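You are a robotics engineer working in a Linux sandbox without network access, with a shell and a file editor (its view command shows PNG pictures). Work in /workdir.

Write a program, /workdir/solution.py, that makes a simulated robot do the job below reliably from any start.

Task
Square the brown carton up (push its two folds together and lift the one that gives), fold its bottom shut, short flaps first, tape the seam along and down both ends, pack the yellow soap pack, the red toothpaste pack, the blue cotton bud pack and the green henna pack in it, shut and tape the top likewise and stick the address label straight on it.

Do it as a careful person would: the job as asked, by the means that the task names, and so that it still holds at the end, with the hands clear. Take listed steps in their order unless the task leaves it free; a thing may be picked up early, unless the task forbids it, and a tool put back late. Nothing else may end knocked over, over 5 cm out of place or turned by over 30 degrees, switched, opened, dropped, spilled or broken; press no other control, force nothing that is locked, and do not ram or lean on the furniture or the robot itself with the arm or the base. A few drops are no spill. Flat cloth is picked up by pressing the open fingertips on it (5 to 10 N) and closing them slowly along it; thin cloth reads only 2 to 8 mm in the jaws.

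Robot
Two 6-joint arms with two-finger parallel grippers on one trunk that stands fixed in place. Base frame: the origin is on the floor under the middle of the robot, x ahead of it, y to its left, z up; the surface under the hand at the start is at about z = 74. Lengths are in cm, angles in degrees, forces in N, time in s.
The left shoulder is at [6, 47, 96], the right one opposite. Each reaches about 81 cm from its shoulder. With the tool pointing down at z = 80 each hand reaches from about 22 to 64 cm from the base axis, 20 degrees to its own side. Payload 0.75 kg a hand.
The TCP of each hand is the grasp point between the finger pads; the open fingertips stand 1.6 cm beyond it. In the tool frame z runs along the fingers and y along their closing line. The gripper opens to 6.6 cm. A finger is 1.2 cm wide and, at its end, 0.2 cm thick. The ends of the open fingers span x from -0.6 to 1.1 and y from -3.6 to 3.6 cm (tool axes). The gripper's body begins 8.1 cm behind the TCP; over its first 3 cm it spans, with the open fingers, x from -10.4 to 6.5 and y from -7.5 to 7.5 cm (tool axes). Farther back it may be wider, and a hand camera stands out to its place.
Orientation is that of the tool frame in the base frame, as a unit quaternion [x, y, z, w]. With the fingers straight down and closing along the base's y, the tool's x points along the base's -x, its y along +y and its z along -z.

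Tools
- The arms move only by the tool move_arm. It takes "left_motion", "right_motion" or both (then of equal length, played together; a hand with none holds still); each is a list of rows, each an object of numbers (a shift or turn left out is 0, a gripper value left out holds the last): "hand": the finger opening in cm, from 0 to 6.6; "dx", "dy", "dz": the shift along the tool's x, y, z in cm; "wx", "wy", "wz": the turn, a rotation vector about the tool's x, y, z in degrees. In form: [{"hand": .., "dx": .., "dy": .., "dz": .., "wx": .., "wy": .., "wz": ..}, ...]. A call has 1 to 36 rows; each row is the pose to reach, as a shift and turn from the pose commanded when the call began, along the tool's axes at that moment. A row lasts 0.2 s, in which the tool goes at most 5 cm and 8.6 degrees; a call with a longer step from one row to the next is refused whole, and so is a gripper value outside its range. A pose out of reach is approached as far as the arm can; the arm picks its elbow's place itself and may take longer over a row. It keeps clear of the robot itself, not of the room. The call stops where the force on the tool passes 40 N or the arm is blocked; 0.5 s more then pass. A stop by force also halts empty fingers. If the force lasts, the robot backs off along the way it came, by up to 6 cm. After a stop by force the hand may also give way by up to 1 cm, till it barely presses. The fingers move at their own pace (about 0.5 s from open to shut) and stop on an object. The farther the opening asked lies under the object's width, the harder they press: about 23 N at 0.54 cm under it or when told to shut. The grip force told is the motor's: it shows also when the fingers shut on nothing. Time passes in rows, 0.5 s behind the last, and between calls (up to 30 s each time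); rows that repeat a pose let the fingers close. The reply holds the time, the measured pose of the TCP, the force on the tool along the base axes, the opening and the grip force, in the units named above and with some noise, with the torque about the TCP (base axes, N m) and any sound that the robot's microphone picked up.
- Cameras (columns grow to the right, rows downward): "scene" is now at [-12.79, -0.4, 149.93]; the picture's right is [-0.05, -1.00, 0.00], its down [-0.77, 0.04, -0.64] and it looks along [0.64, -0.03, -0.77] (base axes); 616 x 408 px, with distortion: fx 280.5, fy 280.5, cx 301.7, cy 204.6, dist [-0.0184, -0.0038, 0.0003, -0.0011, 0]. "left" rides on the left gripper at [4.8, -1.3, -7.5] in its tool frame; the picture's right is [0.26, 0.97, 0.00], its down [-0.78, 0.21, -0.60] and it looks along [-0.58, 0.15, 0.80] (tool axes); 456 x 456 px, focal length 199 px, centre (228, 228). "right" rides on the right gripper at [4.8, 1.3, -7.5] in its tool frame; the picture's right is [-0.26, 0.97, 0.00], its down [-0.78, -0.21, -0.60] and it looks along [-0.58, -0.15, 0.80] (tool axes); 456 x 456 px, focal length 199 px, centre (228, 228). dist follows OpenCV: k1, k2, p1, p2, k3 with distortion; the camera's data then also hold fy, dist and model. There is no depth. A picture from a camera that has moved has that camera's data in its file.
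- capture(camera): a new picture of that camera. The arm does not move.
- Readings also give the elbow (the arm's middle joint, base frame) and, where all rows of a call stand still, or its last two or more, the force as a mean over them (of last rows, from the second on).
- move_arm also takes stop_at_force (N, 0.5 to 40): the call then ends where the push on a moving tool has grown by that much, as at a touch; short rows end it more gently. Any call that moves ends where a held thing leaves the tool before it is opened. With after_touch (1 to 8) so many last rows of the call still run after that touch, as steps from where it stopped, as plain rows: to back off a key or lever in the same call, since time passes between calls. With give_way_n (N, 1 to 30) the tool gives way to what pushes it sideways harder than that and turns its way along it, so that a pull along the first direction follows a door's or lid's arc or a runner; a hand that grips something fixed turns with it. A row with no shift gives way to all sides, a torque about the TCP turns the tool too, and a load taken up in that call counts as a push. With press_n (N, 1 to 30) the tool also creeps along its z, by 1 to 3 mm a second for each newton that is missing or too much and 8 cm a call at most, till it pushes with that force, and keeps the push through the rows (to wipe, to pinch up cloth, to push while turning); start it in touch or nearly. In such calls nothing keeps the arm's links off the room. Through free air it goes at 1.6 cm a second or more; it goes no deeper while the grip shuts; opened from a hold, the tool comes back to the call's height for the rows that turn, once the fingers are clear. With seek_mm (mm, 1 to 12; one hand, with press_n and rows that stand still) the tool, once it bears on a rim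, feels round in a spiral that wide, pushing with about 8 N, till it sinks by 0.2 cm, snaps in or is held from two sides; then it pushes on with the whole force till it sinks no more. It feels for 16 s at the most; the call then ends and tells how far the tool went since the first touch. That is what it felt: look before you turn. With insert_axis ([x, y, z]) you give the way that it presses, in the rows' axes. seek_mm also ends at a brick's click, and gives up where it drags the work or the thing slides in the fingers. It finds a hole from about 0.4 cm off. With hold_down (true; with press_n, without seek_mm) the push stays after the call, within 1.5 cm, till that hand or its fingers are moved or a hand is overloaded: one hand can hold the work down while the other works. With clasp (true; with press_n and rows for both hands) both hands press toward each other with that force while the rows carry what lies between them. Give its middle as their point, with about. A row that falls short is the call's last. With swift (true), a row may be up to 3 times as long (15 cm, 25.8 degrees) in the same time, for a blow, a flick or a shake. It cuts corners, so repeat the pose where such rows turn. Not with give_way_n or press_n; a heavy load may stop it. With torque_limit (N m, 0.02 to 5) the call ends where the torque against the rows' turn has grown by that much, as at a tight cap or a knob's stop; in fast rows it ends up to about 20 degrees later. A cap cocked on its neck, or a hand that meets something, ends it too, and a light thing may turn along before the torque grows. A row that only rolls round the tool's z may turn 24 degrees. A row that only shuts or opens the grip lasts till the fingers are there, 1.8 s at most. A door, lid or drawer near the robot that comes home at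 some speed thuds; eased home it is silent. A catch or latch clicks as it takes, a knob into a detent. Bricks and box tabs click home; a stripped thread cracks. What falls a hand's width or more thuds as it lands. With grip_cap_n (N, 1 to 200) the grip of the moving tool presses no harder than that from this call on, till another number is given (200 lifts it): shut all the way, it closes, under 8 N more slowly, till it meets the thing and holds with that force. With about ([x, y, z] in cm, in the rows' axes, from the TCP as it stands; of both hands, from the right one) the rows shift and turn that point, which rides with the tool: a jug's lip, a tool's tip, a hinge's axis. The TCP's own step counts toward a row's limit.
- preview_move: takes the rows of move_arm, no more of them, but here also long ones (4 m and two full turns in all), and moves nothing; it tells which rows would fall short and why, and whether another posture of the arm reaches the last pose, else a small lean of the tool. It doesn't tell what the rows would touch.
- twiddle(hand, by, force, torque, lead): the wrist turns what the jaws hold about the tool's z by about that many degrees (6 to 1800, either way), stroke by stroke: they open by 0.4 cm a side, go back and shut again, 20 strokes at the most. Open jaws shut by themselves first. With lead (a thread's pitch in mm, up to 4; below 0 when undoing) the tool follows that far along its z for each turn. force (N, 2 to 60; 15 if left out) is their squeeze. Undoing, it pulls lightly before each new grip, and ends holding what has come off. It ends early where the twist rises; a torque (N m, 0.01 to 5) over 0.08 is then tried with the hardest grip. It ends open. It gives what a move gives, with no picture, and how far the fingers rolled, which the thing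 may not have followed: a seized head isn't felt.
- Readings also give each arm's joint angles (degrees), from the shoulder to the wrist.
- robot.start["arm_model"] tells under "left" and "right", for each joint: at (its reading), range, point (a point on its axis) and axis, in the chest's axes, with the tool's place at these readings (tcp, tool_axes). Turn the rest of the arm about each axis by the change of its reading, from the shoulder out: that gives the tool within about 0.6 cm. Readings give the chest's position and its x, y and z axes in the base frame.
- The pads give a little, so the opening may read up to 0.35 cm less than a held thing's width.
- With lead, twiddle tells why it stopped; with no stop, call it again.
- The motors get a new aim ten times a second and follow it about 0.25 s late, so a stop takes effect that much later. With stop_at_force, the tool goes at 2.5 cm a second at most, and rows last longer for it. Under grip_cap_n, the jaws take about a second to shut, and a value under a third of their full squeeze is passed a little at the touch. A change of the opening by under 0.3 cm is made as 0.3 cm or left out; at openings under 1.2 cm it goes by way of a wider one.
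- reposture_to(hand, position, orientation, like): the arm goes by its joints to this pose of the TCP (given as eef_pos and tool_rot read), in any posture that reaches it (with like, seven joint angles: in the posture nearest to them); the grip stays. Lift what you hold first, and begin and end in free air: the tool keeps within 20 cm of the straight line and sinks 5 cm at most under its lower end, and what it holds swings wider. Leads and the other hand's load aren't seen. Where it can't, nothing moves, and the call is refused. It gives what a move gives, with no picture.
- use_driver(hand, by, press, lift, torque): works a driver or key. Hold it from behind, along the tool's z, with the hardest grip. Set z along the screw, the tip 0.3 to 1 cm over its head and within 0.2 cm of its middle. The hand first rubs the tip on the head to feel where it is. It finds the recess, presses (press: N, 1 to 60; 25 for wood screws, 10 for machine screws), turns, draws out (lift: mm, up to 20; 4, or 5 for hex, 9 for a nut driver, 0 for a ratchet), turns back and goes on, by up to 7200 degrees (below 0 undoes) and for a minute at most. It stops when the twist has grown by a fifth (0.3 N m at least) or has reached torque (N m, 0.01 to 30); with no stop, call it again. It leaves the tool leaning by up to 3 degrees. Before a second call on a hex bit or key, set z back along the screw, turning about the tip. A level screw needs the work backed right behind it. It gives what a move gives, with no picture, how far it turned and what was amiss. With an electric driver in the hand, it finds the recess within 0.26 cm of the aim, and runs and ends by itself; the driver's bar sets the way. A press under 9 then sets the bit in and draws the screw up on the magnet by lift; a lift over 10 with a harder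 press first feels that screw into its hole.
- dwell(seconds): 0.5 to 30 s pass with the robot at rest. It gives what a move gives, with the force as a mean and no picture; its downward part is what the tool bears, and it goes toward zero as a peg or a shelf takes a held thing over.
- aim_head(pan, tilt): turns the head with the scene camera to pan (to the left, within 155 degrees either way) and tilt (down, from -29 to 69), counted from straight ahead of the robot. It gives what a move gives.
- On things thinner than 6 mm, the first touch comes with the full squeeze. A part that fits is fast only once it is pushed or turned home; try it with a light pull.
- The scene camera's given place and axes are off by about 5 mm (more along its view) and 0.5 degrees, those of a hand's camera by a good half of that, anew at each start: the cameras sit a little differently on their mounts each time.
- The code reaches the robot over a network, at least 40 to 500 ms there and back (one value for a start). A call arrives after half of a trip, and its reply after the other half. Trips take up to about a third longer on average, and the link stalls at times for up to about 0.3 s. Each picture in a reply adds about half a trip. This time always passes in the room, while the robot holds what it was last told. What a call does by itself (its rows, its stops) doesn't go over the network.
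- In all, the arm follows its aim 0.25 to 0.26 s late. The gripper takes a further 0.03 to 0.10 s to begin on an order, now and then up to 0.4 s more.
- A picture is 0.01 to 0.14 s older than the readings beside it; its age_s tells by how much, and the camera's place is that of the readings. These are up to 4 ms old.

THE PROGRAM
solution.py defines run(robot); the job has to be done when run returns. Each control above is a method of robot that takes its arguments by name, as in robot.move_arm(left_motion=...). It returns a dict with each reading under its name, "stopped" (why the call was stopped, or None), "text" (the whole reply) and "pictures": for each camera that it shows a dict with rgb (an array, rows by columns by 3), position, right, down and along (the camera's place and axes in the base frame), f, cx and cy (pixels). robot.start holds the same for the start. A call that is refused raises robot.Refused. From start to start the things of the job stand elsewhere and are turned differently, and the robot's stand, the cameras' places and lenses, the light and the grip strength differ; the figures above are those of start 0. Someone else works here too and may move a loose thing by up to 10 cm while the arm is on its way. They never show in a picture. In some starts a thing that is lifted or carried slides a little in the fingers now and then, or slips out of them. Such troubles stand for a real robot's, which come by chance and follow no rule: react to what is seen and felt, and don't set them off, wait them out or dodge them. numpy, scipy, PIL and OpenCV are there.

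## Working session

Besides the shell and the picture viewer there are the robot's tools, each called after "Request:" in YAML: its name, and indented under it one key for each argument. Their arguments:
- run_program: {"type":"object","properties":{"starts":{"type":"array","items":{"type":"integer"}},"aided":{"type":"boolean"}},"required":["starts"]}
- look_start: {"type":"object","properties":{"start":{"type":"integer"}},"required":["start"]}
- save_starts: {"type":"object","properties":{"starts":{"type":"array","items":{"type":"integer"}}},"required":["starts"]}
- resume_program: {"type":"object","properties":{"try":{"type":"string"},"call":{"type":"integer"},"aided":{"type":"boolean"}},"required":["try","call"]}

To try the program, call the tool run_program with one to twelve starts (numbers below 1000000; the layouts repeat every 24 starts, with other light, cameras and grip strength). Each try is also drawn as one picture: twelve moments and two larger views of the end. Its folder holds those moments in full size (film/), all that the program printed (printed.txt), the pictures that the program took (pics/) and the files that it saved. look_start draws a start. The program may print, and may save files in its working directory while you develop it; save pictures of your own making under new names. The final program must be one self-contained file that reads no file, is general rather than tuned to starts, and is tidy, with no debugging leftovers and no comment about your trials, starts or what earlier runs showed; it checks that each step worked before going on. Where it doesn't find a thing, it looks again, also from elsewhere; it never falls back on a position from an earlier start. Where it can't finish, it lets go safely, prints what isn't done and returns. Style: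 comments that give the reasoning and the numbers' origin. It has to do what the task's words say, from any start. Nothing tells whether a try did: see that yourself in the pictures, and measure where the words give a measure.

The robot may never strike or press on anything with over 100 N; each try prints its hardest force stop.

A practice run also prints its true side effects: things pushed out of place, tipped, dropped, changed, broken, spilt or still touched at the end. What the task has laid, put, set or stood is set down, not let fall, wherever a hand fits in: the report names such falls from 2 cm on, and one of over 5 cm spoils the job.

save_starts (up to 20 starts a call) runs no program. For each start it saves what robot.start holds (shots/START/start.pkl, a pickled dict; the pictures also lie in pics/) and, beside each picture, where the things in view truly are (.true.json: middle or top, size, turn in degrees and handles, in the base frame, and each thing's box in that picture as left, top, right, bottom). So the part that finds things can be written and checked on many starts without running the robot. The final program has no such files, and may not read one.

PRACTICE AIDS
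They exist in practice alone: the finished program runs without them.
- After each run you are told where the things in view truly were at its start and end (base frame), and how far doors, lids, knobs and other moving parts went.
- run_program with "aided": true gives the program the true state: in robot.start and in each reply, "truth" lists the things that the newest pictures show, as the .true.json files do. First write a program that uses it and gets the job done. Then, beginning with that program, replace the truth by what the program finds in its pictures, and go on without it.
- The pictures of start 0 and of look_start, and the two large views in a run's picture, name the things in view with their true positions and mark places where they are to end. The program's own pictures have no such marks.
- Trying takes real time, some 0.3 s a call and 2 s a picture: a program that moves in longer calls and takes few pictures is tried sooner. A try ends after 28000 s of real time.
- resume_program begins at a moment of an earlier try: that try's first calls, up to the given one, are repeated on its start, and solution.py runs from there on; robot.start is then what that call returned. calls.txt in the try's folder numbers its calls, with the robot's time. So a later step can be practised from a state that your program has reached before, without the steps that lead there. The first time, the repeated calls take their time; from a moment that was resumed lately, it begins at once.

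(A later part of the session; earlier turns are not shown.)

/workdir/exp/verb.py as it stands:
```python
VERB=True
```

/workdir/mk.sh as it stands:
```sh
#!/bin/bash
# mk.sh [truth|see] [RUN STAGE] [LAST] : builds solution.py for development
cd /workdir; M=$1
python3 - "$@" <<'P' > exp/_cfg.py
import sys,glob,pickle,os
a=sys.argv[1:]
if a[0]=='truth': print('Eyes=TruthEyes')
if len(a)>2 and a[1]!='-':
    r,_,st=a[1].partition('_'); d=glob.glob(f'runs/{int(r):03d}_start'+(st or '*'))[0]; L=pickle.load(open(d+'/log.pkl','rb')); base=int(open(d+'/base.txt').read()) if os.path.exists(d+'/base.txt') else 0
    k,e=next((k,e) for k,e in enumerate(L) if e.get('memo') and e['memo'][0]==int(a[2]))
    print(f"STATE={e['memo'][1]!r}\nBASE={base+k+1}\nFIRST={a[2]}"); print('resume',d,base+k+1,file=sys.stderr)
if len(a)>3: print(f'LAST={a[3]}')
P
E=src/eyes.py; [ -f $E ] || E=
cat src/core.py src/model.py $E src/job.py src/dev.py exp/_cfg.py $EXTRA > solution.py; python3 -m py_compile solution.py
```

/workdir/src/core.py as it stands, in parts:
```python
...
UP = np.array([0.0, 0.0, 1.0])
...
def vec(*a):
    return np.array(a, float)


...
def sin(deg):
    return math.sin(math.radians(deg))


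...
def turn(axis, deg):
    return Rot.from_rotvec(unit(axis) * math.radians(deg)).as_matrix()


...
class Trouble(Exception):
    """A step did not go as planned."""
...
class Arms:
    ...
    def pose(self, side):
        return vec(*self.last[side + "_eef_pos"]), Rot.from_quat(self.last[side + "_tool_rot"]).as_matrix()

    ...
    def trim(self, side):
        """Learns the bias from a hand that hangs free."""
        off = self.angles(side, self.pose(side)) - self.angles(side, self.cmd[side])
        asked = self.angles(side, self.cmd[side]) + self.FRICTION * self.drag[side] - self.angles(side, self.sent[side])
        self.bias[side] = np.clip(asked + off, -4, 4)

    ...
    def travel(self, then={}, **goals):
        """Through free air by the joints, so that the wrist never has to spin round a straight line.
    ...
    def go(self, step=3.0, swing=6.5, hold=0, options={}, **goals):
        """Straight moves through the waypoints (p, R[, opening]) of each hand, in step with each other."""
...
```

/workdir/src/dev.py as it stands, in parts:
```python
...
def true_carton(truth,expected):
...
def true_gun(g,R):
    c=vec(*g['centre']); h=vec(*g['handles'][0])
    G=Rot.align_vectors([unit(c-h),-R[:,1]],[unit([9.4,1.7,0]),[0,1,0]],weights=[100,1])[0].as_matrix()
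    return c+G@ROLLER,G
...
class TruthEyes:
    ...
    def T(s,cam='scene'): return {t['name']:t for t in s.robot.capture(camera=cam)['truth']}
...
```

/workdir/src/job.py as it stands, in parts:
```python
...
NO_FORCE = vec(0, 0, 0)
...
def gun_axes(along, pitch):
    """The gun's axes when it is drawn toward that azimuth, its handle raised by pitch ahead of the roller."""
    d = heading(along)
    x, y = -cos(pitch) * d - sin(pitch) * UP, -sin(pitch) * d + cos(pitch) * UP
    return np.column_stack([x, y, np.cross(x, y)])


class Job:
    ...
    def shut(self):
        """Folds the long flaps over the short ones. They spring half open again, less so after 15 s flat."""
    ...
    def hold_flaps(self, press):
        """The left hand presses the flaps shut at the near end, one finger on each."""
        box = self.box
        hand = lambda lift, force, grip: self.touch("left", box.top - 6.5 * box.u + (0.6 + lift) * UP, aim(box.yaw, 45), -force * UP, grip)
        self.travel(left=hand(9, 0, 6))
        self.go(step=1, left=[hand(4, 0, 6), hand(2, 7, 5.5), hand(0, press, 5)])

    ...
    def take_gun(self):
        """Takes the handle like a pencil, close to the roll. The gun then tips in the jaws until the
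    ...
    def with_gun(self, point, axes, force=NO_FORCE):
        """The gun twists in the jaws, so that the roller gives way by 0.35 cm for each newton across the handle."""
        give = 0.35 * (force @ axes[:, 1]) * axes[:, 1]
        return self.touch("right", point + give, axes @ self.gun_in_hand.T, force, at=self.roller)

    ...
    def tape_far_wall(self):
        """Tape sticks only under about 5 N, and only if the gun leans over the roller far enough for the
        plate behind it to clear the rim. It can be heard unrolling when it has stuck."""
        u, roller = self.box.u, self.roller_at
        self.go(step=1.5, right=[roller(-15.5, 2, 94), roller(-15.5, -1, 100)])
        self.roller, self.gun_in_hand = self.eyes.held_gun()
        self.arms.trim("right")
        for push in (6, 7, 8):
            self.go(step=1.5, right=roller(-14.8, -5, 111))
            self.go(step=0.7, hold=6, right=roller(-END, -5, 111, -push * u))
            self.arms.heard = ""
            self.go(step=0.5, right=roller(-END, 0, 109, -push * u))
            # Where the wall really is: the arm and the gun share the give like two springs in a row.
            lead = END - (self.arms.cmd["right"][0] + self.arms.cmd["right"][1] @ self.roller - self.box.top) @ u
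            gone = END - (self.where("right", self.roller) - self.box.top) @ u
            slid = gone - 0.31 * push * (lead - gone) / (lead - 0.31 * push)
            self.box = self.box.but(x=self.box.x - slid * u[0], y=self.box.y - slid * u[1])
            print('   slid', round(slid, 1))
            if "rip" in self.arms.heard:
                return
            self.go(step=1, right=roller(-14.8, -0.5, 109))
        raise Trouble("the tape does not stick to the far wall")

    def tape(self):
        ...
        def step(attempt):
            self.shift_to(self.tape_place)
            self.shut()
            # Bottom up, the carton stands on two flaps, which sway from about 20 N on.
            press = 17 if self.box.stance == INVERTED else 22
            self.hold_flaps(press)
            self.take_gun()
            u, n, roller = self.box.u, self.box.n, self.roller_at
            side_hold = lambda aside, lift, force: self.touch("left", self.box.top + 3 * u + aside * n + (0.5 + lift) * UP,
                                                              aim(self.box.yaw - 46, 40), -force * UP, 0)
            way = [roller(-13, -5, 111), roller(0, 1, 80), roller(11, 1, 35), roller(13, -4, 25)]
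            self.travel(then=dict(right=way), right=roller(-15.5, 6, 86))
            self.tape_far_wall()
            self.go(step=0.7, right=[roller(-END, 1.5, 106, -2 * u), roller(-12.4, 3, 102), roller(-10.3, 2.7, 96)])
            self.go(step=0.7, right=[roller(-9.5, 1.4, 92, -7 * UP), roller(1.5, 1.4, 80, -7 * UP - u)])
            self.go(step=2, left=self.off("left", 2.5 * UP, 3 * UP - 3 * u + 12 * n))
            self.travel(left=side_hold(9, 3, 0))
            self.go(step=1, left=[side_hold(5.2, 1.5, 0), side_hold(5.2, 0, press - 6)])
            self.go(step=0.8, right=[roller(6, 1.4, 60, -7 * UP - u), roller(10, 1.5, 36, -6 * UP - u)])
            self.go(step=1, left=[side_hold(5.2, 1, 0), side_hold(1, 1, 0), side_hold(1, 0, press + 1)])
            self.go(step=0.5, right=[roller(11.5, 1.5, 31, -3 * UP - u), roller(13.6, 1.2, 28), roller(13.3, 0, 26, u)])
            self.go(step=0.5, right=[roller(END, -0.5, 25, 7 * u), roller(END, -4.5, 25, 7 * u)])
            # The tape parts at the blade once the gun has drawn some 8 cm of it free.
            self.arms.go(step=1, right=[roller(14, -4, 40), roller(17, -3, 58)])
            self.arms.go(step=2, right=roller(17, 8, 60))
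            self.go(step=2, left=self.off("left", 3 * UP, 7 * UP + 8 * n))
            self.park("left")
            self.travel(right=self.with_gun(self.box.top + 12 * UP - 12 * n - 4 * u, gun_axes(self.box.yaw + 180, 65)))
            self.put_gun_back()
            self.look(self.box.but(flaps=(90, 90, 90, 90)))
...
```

Request:
resume_program:
  try: "runs/060_start2"
  call: 232
  aided: true

```text
start 2: the program ran to its end; ended at 508 s after 4 calls; force stops 2, the hardest at 48 N; side effects: none; picture: runs/061_start2/film.png
truly, at the start (base frame, cm): brown carton middle [42.7, 1.5, 74.2], turned -90.0 degrees; yellow soap pack middle [35.3, 21.8, 76.4], turned 0.0 degrees; brown carton inside top [38.5, 1.5, 81.8], turned -90.0 degrees; red toothpaste pack middle [37.6, 30.8, 76.4], turned 0.0 degrees; blue cotton bud pack middle [52.8, 30.8, 76.6], turned 0.0 degrees; green henna pack middle [50.3, 21.8, 76.5], turned 0.0 degrees; address label middle [47.3, -48.0, 82.3], turned -90.0 degrees; beige parts board middle [43.8, 25.8, 74.4], turned -90.0 degrees; brown carton back bottom flap middle [34.1, -13.5, 75.1], turned to 0.0 degrees (shut 90.0, open 0.0); brown carton back wall middle [42.7, -13.5, 75.1], turned to 178.0 degrees (shut 90.0, open 0.0); brown carton front bottom flap middle [34.1, 1.5, 74.2], turned to 0.0 degrees (shut 90.0, open 0.0); brown carton left bottom flap middle [34.5, 5.0, 74.8], turned to 0.0 degrees (shut 90.0, open 0.0); brown carton left wall middle [42.7, 5.0, 74.8], turned to 2.0 degrees (shut 90.0, open 0.0); brown carton back top flap middle [51.4, -13.5, 75.1], turned to 0.0 degrees (shut 90.0, open 0.0); brown carton front top flap middle [51.4, 1.5, 74.2], turned to 0.0 degrees (shut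 90.0, open 0.0); brown carton left top flap middle [51.0, 5.0, 74.8], turned to 0.0 degrees (shut 90.0, open 0.0)
truly, at the end (base frame, cm): brown carton middle [44.6, 1.9, 89.7], turned 162.0 degrees; yellow soap pack middle [33.2, -16.9, 75.6], turned 8.0 degrees; brown carton inside top [43.4, -1.8, 81.9], turned 162.0 degrees; red toothpaste pack middle [37.6, 30.8, 76.4], turned 0.0 degrees; blue cotton bud pack middle [52.8, 30.8, 76.6], turned 0.0 degrees; green henna pack middle [50.3, 21.8, 76.5], turned 0.0 degrees; address label middle [47.3, -48.0, 82.3], turned -90.0 degrees; brown carton front top flap middle [47.3, 10.0, 89.3], turned to 11.7 degrees (shut 90.0, open 0.0); brown carton right top flap middle [36.4, 13.6, 82.4], turned to 0.7 degrees (shut 90.0, open 0.0); brown carton right wall middle [33.8, 5.7, 82.1], turned to 87.4 degrees (shut 90.0, open 0.0); brown carton right bottom flap middle [36.2, 1.1, 81.7], turned to 100.6 degrees (shut 90.0, open 0.0); brown carton front bottom flap middle [42.5, -4.7, 86.4], turned to 53.4 degrees (shut 90.0, open 0.0); brown carton left top flap middle [57.6, 6.7, 82.4], turned to -0.0 degrees (shut 90.0, open 0.0); brown carton back top flap middle [46.9, 10.9, 74.9], turned to 1.5 degrees (shut 90.0, open 0.0); red tape gun middle [44.5, -34.5, 77.7], turned -1.0 degrees; brown carton left bottom flap middle [50.3, -3.6, 82.0], turned to 100.2 degrees (shut 90.0, open 0.0)
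truly, parts that move: brown carton back bottom flap turns from 90 (shut) to 0 (open) degrees: 0 at the start, -1.4 to 91.4 on the way, 52.2 at the end; brown carton back wall turns from 90 (shut) to 0 (open) degrees: 178 at the start, 88.6 to 178 on the way, 92.6 at the end; brown carton front bottom flap turns from 90 (shut) to 0 (open) degrees: 0 at the start, -1.4 to 91.2 on the way, 53.4 at the end; brown carton left bottom flap turns from 90 (shut) to 0 (open) degrees: 0 at the start, 0 to 113.3 on the way, 100.2 at the end; brown carton left wall turns from 90 (shut) to 0 (open) degrees: 2 at the start, 2 to 91.4 on the way, 87.4 at the end; brown carton back top flap turns from 90 (shut) to 0 (open) degrees: 0 at the start, -0.5 to 7.4 on the way, 1.5 at the end; brown carton front top flap turns from 90 (shut) to 0 (open) degrees: 0 at the start, -1.6 to 28.3 on the way, 11.7 at the end; brown carton left top flap turns from 90 (shut) to 0 (open) degrees: 0 at the start, 0 to 0 on the way, -0 at the end
#7 shutting and taping th @232 t=500
    return self._answer()
           ~~~~~~~~~~~~^^
 Refused('row 1 steps farther than a row can; nothing moved')
```

```bash
cd /workdir && ls runs/061_start2 runs/061_start2/film; head -5 runs/061_start2/calls.txt; grep -n -i -E "stop|refus" runs/061_start2/calls.txt | head; sed -n '70,74p;100,104p' runs/061_start2/calls.txt | cut -c1-200;  sed -n '70,74p;100,104p' runs/060_start2/calls.txt | cut -c1-200
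```

```text
runs/061_start2:
base.txt
calls.txt
film
film.png
log.pkl
printed.txt
solution.py

runs/061_start2/film:
00_157s.png
01_182s.png
02_205s.png
03_237s.png
04_263s.png
05_294s.png
06_310s.png
07_344s.png
08_385s.png
09_429s.png
10_477s.png
11_508s.png
1 3.5 s move_arm
2 4.7 s aim_head
3 4.9 s capture
4 5.2 s capture
5 6.6 s dwell
70 156.8 s capture
71 158.1 s dwell
72 162.2 s move_arm
73 164.4 s move_arm
74 168.8 s move_arm
100 236.7 s move_arm
101 243.2 s move_arm
102 246.3 s move_arm
103 249.5 s move_arm
104 252.2 s move_arm
70 156.8 s capture
71 158.1 s dwell
72 162.2 s move_arm
73 164.4 s move_arm
74 168.8 s move_arm
100 236.6 s move_arm
101 243.1 s move_arm
102 246.2 s move_arm
103 249.4 s move_arm
104 252.1 s move_arm
```

View /workdir/runs/061_start2/film.png

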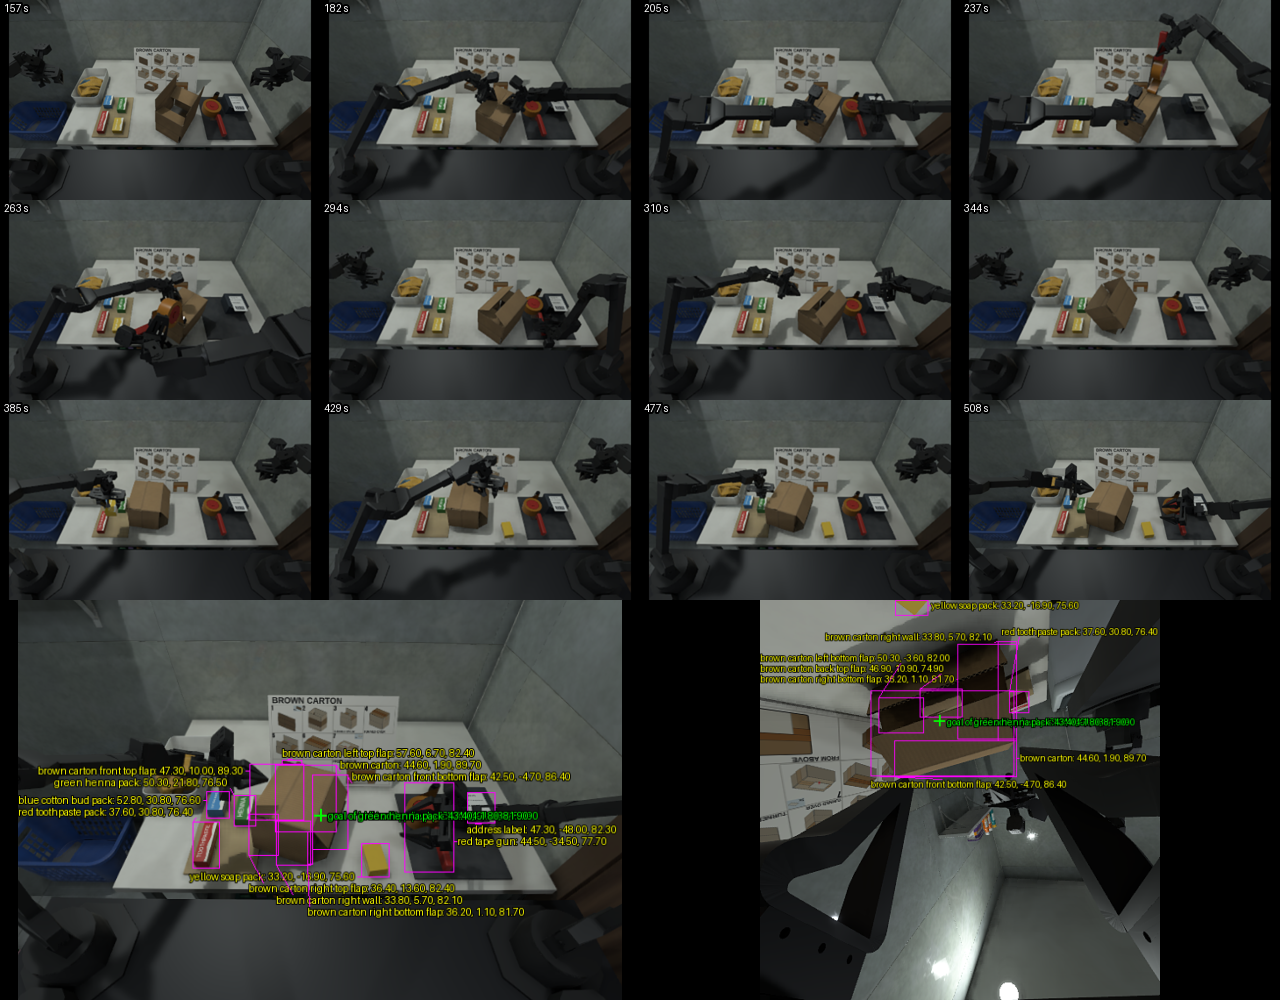

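```bash
cd /workdir && cat > exp/x3.py <<'P'
def tape(self):
    self.shut(); self.hold_flaps(17); box=self.box
    u, n, top = box.u, box.n, box.top
    self.take_gun()
    def roller(along, height, pitch, force=NO_FORCE, lean=0, y=0):
        return self.with_gun(top - along * u + height * UP + y * n, turn(u,lean)@gun_axes(box.yaw + 180, pitch), force)
    def tell(tag):
        e=self.arms.last; T={t['name']:t for t in e['truth']}; b=true_carton(e['truth'],box); p,R=self.arms.pose('right')
        if 'red tape gun' not in T: return print(tag,e.get('heard'))
        r,A=true_gun(T['red tape gun'],R); q=r-b.top
        print(tag,vec(-q@u,q@n,q[2]),'l%.1f'%math.degrees(math.asin(A[:,0]@n)),'t',T['red tape gun']['tilt'],'b%.1f %.1f'%(b.x,b.y),self.arms.heard); self.arms.heard=''
    self.travel(right=roller(-9, 7, 82))
    for lean,F,y in ((12,6,0),(-12,6,0),(8,6,0),(-8,6,0),(4,6,0),(-4,6,0),(0,2,0),(0,4,0),(0,6,2.2)):
        self.arms.go(step=1.5, right=roller(-9, 3.5, 82,lean=lean,y=y)); self.roller, self.gun_in_hand = s_held(self); self.arms.trim('right')
        self.arms.go(step=1.5, right=roller(-9, 3, 82,lean=lean,y=y)); self.arms.heard=''
        h=1.4+2.5*sin(abs(lean))
        self.arms.go(step=0.7, right=[roller(-9, h, 82, -F * UP,lean,y),roller(-3, h, 82, -F * UP,lean,y)]); tell(f'{lean} {F}')
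        self.arms.go(step=1.5, right=[roller(-3, 5, 82),roller(-3,14, 75),roller(-9, 7, 82)]); print('    ',self.arms.heard)
    raise Trouble('end')
def s_held(self):
    e=self.arms.last; T={t['name']:t for t in e['truth']}
    if 'red tape gun' not in T: return self.roller,self.gun_in_hand
    p,R=self.arms.pose('right'); r,G=true_gun(T['red tape gun'],R); return R.T@(r-p),R.T@G
Job.tape=tape
P
EXTRA=exp/x3.py ./mk.sh truth 53 4 5
```

```text
resume runs/053_start2 71
```

Request:
resume_program:
  try: "runs/053_start2"
  call: 71
  aided: true

```text
start 2: the program ran to its end; ended at 313 s after 58 calls; force stops 0; side effects: pk gun is still touched; parcel front bottom is still touched; picture: runs/062_start2/film.png
truly, at the start (base frame, cm): brown carton middle [42.7, 1.5, 74.2], turned -90.0 degrees; yellow soap pack middle [35.3, 21.8, 76.4], turned 0.0 degrees; brown carton inside top [38.5, 1.5, 81.8], turned -90.0 degrees; red toothpaste pack middle [37.6, 30.8, 76.4], turned 0.0 degrees; blue cotton bud pack middle [52.8, 30.8, 76.6], turned 0.0 degrees; green henna pack middle [50.3, 21.8, 76.5], turned 0.0 degrees; address label middle [47.3, -48.0, 82.3], turned -90.0 degrees; beige parts board middle [43.8, 25.8, 74.4], turned -90.0 degrees; brown carton back bottom flap middle [34.1, -13.5, 75.1], turned to 0.0 degrees (shut 90.0, open 0.0); brown carton back wall middle [42.7, -13.5, 75.1], turned to 178.0 degrees (shut 90.0, open 0.0); brown carton front bottom flap middle [34.1, 1.5, 74.2], turned to 0.0 degrees (shut 90.0, open 0.0); brown carton left bottom flap middle [34.5, 5.0, 74.8], turned to 0.0 degrees (shut 90.0, open 0.0); brown carton left wall middle [42.7, 5.0, 74.8], turned to 2.0 degrees (shut 90.0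, open 0.0); brown carton back top flap middle [51.4, -13.5, 75.1], turned to 0.0 degrees (shut 90.0, open 0.0); brown carton front top flap middle [51.4, 1.5, 74.2], turned to 0.0 degrees (shut 90.0, open 0.0); brown carton left top flap middle [51.0, 5.0, 74.8], turned to 0.0 degrees (shut 90.0, open 0.0)
truly, at the end (base frame, cm): brown carton middle [34.8, -18.0, 86.4], turned -32.0 degrees; yellow soap pack middle [35.3, 21.8, 76.4], turned 0.0 degrees; brown carton inside top [38.9, -11.5, 90.6], turned -32.0 degrees; red toothpaste pack middle [37.6, 30.8, 76.4], turned 0.0 degrees; blue cotton bud pack middle [52.8, 30.8, 76.6], turned 0.0 degrees; green henna pack middle [50.3, 21.8, 76.5], turned 0.0 degrees; address label middle [47.3, -48.0, 82.3], turned -90.0 degrees; brown carton left bottom flap middle [32.7, -7.8, 89.6], turned to 108.1 degrees (shut 90.0, open 0.0); brown carton left wall middle [29.7, -5.7, 86.4], turned to 87.3 degrees (shut 90.0, open 0.0); brown carton front bottom flap middle [36.8, -14.8, 91.1], turned to 90.8 degrees (shut 90.0, open 0.0); red tape gun middle [49.2, -17.6, 112.7], turned -33.0 degrees; brown carton back bottom flap middle [41.5, -8.6, 91.2], turned to 90.6 degrees (shut 90.0, open 0.0); brown carton left top flap middle [29.7, -5.7, 78.1], turned to 0.0 degrees (shut 90.0, open 0.0); brown carton front top flap middle [34.9, -17.9, 77.8], turned to 1.2 degrees (shut 90.0, open 0.0); black parts board middle [43.8, -41.0, 74.4], turned -90.0 degrees; beige parts board middle [43.8, 25.8, 74.4], turned -90.0 degrees
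truly, parts that move: brown carton back bottom flap turns from 90 (shut) to 0 (open) degrees: 0 at the start, -1.4 to 90.8 on the way, 90.6 at the end; brown carton back wall turns from 90 (shut) to 0 (open) degrees: 178 at the start, 92.7 to 178 on the way, 92.7 at the end; brown carton front bottom flap turns from 90 (shut) to 0 (open) degrees: 0 at the start, -1.4 to 90.8 on the way, 90.8 at the end; brown carton left bottom flap turns from 90 (shut) to 0 (open) degrees: 0 at the start, 0 to 113.3 on the way, 108.1 at the end; brown carton left wall turns from 90 (shut) to 0 (open) degrees: 2 at the start, 2 to 87.3 on the way, 87.3 at the end; brown carton back top flap turns from 90 (shut) to 0 (open) degrees: 0 at the start, 0 to 3.2 on the way, 0.2 at the end; brown carton front top flap turns from 90 (shut) to 0 (open) degrees: 0 at the start, -1.4 to 1.4 on the way, 1.2 at the end; brown carton left top flap turns from 90 (shut) to 0 (open) degrees: 0 at the start, 0 to 0 on the way, 0 at the end
#4 shutting and taping th @71 t=158
   bot 39.3,-11.5 y-32 c87 f95/108/54/54  ?02
   gun [11.9  3.4 14.2] 38
12 6 [-2.7 -0.   1.6] l11.6 t 102 b39.2 -11.7 rip, rip
     snap
-12 6 [-2.9 -1.1  1.7] l-17.2 t 73 b39.2 -11.7 rip, rip
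     snap
8 6 [-3.  -0.3  1.6] l7.0 t 98 b39.2 -11.7 rip, rip
     snap
-8 6 [-3.  -0.3  1.6] l-9.8 t 81 b39.2 -11.7 rip, rip
     snap
4 6 [-3.1 -0.1  1.5] l3.3 t 94 b39.2 -11.7 rip, rip
     snap
-4 6 [-3.1 -0.4  1.4] l-5.7 t 85 b39.2 -11.7 rip, rip
     snap
0 2 [-2.9  0.1  1.4] l-0.3 t 90 b39.2 -11.7 rip
     snap
0 4 [-3.2 -0.   1.3] l-0.4 t 90 b39.2 -11.7 rip, rip
     snap
0 6 [-3.   2.2  1.4] l-0.7 t 90 b39.2 -11.7 
     
FAILED end
```

```bash
cd /workdir
python3 - <<'P'
s=open('src/job.py').read()
s=s.replace('''        """Tape sticks only under about 5 N, and only if the gun leans over the roller far enough for the
        plate behind it to clear the rim. It can be heard unrolling when it has stuck."""''','''        """The gun leans over the roller, so that the plate behind it clears the rim. The tape takes only
        in line with the seam, and is then heard unrolling."""''')
s=s.replace('''        for push in (6, 7, 8):
''','''        push = 5
        for aside in (0, -1.4, 2.8, -1.4):
            self.roller = self.roller - aside * self.arms.cmd["right"][1].T @ self.box.n
''')
s=s.replace("            print('   slid', round(slid, 1))\n","")
s=s.replace("slid = gone - 0.31 * push * (lead - gone) / (lead - 0.31 * push)","slid = np.clip(gone - 0.31 * push * (lead - gone) / (lead - 0.31 * push), -2, 2)")
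s=s.replace('92, -7 * UP)','92, -5 * UP)').replace('80, -7 * UP - u)','80, -5 * UP - u)').replace('60, -7 * UP - u)','60, -5 * UP - u)').replace('36, -6 * UP - u)','36, -5 * UP - u)')
s=s.replace('25, 7 * u)','25, 6 * u)')
s=s.replace('''            self.go(step=1, left=[side_hold(5.2, 1, 0), side_hold(1, 1, 0), side_hold(1, 0, press + 1)])
''','''            self.go(step=1, left=[side_hold(5.2, 1, 0), side_hold(1.5, 1, 0), side_hold(1.5, 0, press)])
''')
open('src/job.py','w').write(s)
P
EXTRA=exp/verb.py ./mk.sh truth 53 4 9
```

```text
resume runs/053_start2 71
```

Request:
resume_program:
  try: "runs/053_start2"
  call: 71
  aided: true

```text
start 2: the program ran to its end; ended at 819 s after 282 calls; force stops 0; side effects: none; picture: runs/063_start2/film.png
truly, at the start (base frame, cm): brown carton middle [42.7, 1.5, 74.2], turned -90.0 degrees; yellow soap pack middle [35.3, 21.8, 76.4], turned 0.0 degrees; brown carton inside top [38.5, 1.5, 81.8], turned -90.0 degrees; red toothpaste pack middle [37.6, 30.8, 76.4], turned 0.0 degrees; blue cotton bud pack middle [52.8, 30.8, 76.6], turned 0.0 degrees; green henna pack middle [50.3, 21.8, 76.5], turned 0.0 degrees; address label middle [47.3, -48.0, 82.3], turned -90.0 degrees; beige parts board middle [43.8, 25.8, 74.4], turned -90.0 degrees; brown carton back bottom flap middle [34.1, -13.5, 75.1], turned to 0.0 degrees (shut 90.0, open 0.0); brown carton back wall middle [42.7, -13.5, 75.1], turned to 178.0 degrees (shut 90.0, open 0.0); brown carton front bottom flap middle [34.1, 1.5, 74.2], turned to 0.0 degrees (shut 90.0, open 0.0); brown carton left bottom flap middle [34.5, 5.0, 74.8], turned to 0.0 degrees (shut 90.0, open 0.0); brown carton left wall middle [42.7, 5.0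, 74.8], turned to 2.0 degrees (shut 90.0, open 0.0); brown carton back top flap middle [51.4, -13.5, 75.1], turned to 0.0 degrees (shut 90.0, open 0.0); brown carton front top flap middle [51.4, 1.5, 74.2], turned to 0.0 degrees (shut 90.0, open 0.0); brown carton left top flap middle [51.0, 5.0, 74.8], turned to 0.0 degrees (shut 90.0, open 0.0)
truly, at the end (base frame, cm): brown carton middle [41.7, -15.6, 79.0], turned 180.0 degrees; green henna pack middle [39.4, -11.0, 79.6], turned -3.0 degrees; address label middle [41.3, -11.8, 84.0], turned -90.0 degrees; red tape gun middle [44.6, -34.9, 77.7], turned -1.0 degrees; label feeder middle [49.9, -48.0, 78.5], turned -90.0 degrees; black parts board middle [43.8, -41.0, 74.4], turned -90.0 degrees; brown carton front top flap middle [41.7, -11.8, 83.8], turned to 90.3 degrees (shut 90.0, open 0.0); beige parts board middle [43.8, 25.8, 74.4], turned -90.0 degrees; brown carton right top flap middle [34.0, -7.8, 83.4], turned to 90.0 degrees (shut 90.0, open 0.0); yellow t-shirt middle [66.9, 46.2, 77.4], its own corners (two of the hem, then the upper outer ends) [[62.9, 44.0, 74.5], [66.6, 43.8, 74.6], [73.2, 38.3, 74.5], [66.7, 52.3, 77.8]], the middle of its top edge [71.5, 48.5, 74.6], 19% lying open; white wash tub middle [66.8, 45.0, 78.0], turned -90.0 degrees; brown carton right wall middle [30.2, -7.9, 79.0], turned to 87.4 degrees (shut 90.0, open 0.0); brown carton back top flap middle [41.0, -4.1, 83.8], turned to 90.1 degrees (shut 90.0, open 0.0)
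truly, parts that move: brown carton back bottom flap turns from 90 (shut) to 0 (open) degrees: 0 at the start, -1.4 to 90.8 on the way, 90.2 at the end; brown carton back wall turns from 90 (shut) to 0 (open) degrees: 178 at the start, 92.6 to 178 on the way, 92.6 at the end; brown carton front bottom flap turns from 90 (shut) to 0 (open) degrees: 0 at the start, -1.4 to 90.8 on the way, 90.1 at the end; brown carton left bottom flap turns from 90 (shut) to 0 (open) degrees: 0 at the start, 0 to 113.3 on the way, 89.8 at the end; brown carton left wall turns from 90 (shut) to 0 (open) degrees: 2 at the start, 2 to 87.4 on the way, 87.4 at the end; brown carton back top flap turns from 90 (shut) to 0 (open) degrees: 0 at the start, -107.3 to 90.4 on the way, 90.1 at the end; brown carton front top flap turns from 90 (shut) to 0 (open) degrees: 0 at the start, -96.8 to 90.5 on the way, 90.3 at the end; brown carton left top flap turns from 90 (shut) to 0 (open) degrees: 0 at the start, 0 to 158.4 on the way, 95.8 at the end
#4 shutting and taping th @71 t=158
   bot 39.1,-11.7 y-32 c87 f95/106/54/53  ?02
   gun [12.2  3.5 14.2] 39
   gun [11.   3.5 15.3] 35
   heard rip, rip 99
   heard rip, rip, rip, rip 101
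   heard rip, rip, rip, rip 105
   heard rip, rip 108
   heard snap 110
   gun [10.6  5.5 15.3] 36
   bot 39.1,-11.7 y-32 c87 f90/107/90/91  ?02
#5 turning it over @123 t=304
   upr 38.0,-3.1 y-15 c90 f0/0/-0/-1  ?c0
#6 packing @139 t=342
   upr 38.0,-3.2 y-17 c90 f0/0/-54/-48  ?c0
   upr 37.9,-3.1 y-18 c93 f-0/0/-54/-48  ?13
   upr 37.9,-3.0 y-18 c93 f-0/0/-54/-48  ?13
   upr 38.3,-3.3 y-18 c93 f-0/0/-54/-48  ?01
   upr 38.3,-3.3 y-18 c93 f-0/0/-54/-48  ?3
   upr 38.3,-3.4 y-17 c90 f-0/0/-54/-48  ?c0
#7 shutting and taping th @233 t=500
   upr 38.4,-11.9 y-32 c93 f-0/0/-54/-48  ?02
   upr 38.6,-12.4 y-32 c90 f89/96/46/51  ?c
   gun [12.2  3.5 14. ] 39
   gun [12.   3.2 14.1] 38
   heard rip 287
   heard rip, snap, rip, rip 288
   heard rip, rip, rip, rip 290
   heard rip, rip, rip 296
   heard snap 300
   gun [11.8  5.2 14.1] 39
   upr 38.7,-12.4 y-33 c93 f90/96/90/90  
#8 moving it for the labe @317 t=733
   upr 41.4,-7.9 y0 c90 f90/96/90/90  ?c2
#9 sticking the label on @331 t=763
   upr 41.4,-8.0 y-0 c93 f90/96/90/90
```

```bash
cd /workdir; ls; ls runs | tail -8; ls runs/063_start2; wc -l src/*.py
```

```text
__pycache__
an1.py
an2.py
an3.py
an4.py
an5.py
b.sh
dry.py
dry2.py
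exp
fr.py
gf.py
gl.py
lay.py
lg.py
m.py
mk.sh
pics
rc.py
rs.py
runs
shots
solution.py
src
start0
t1.py
t2.py
t3.py
t4.py
t5.py
v
056_start2
057_start2
058_start2
059_start2
060_start2
061_start2
062_start2
063_start2
base.txt
calls.txt
film
film.png
log.pkl
pics
printed.txt
solution.py
  275 src/core.py
   71 src/dbg.py
  124 src/dev.py
  648 src/job.py
   72 src/model.py
 1190 total
```

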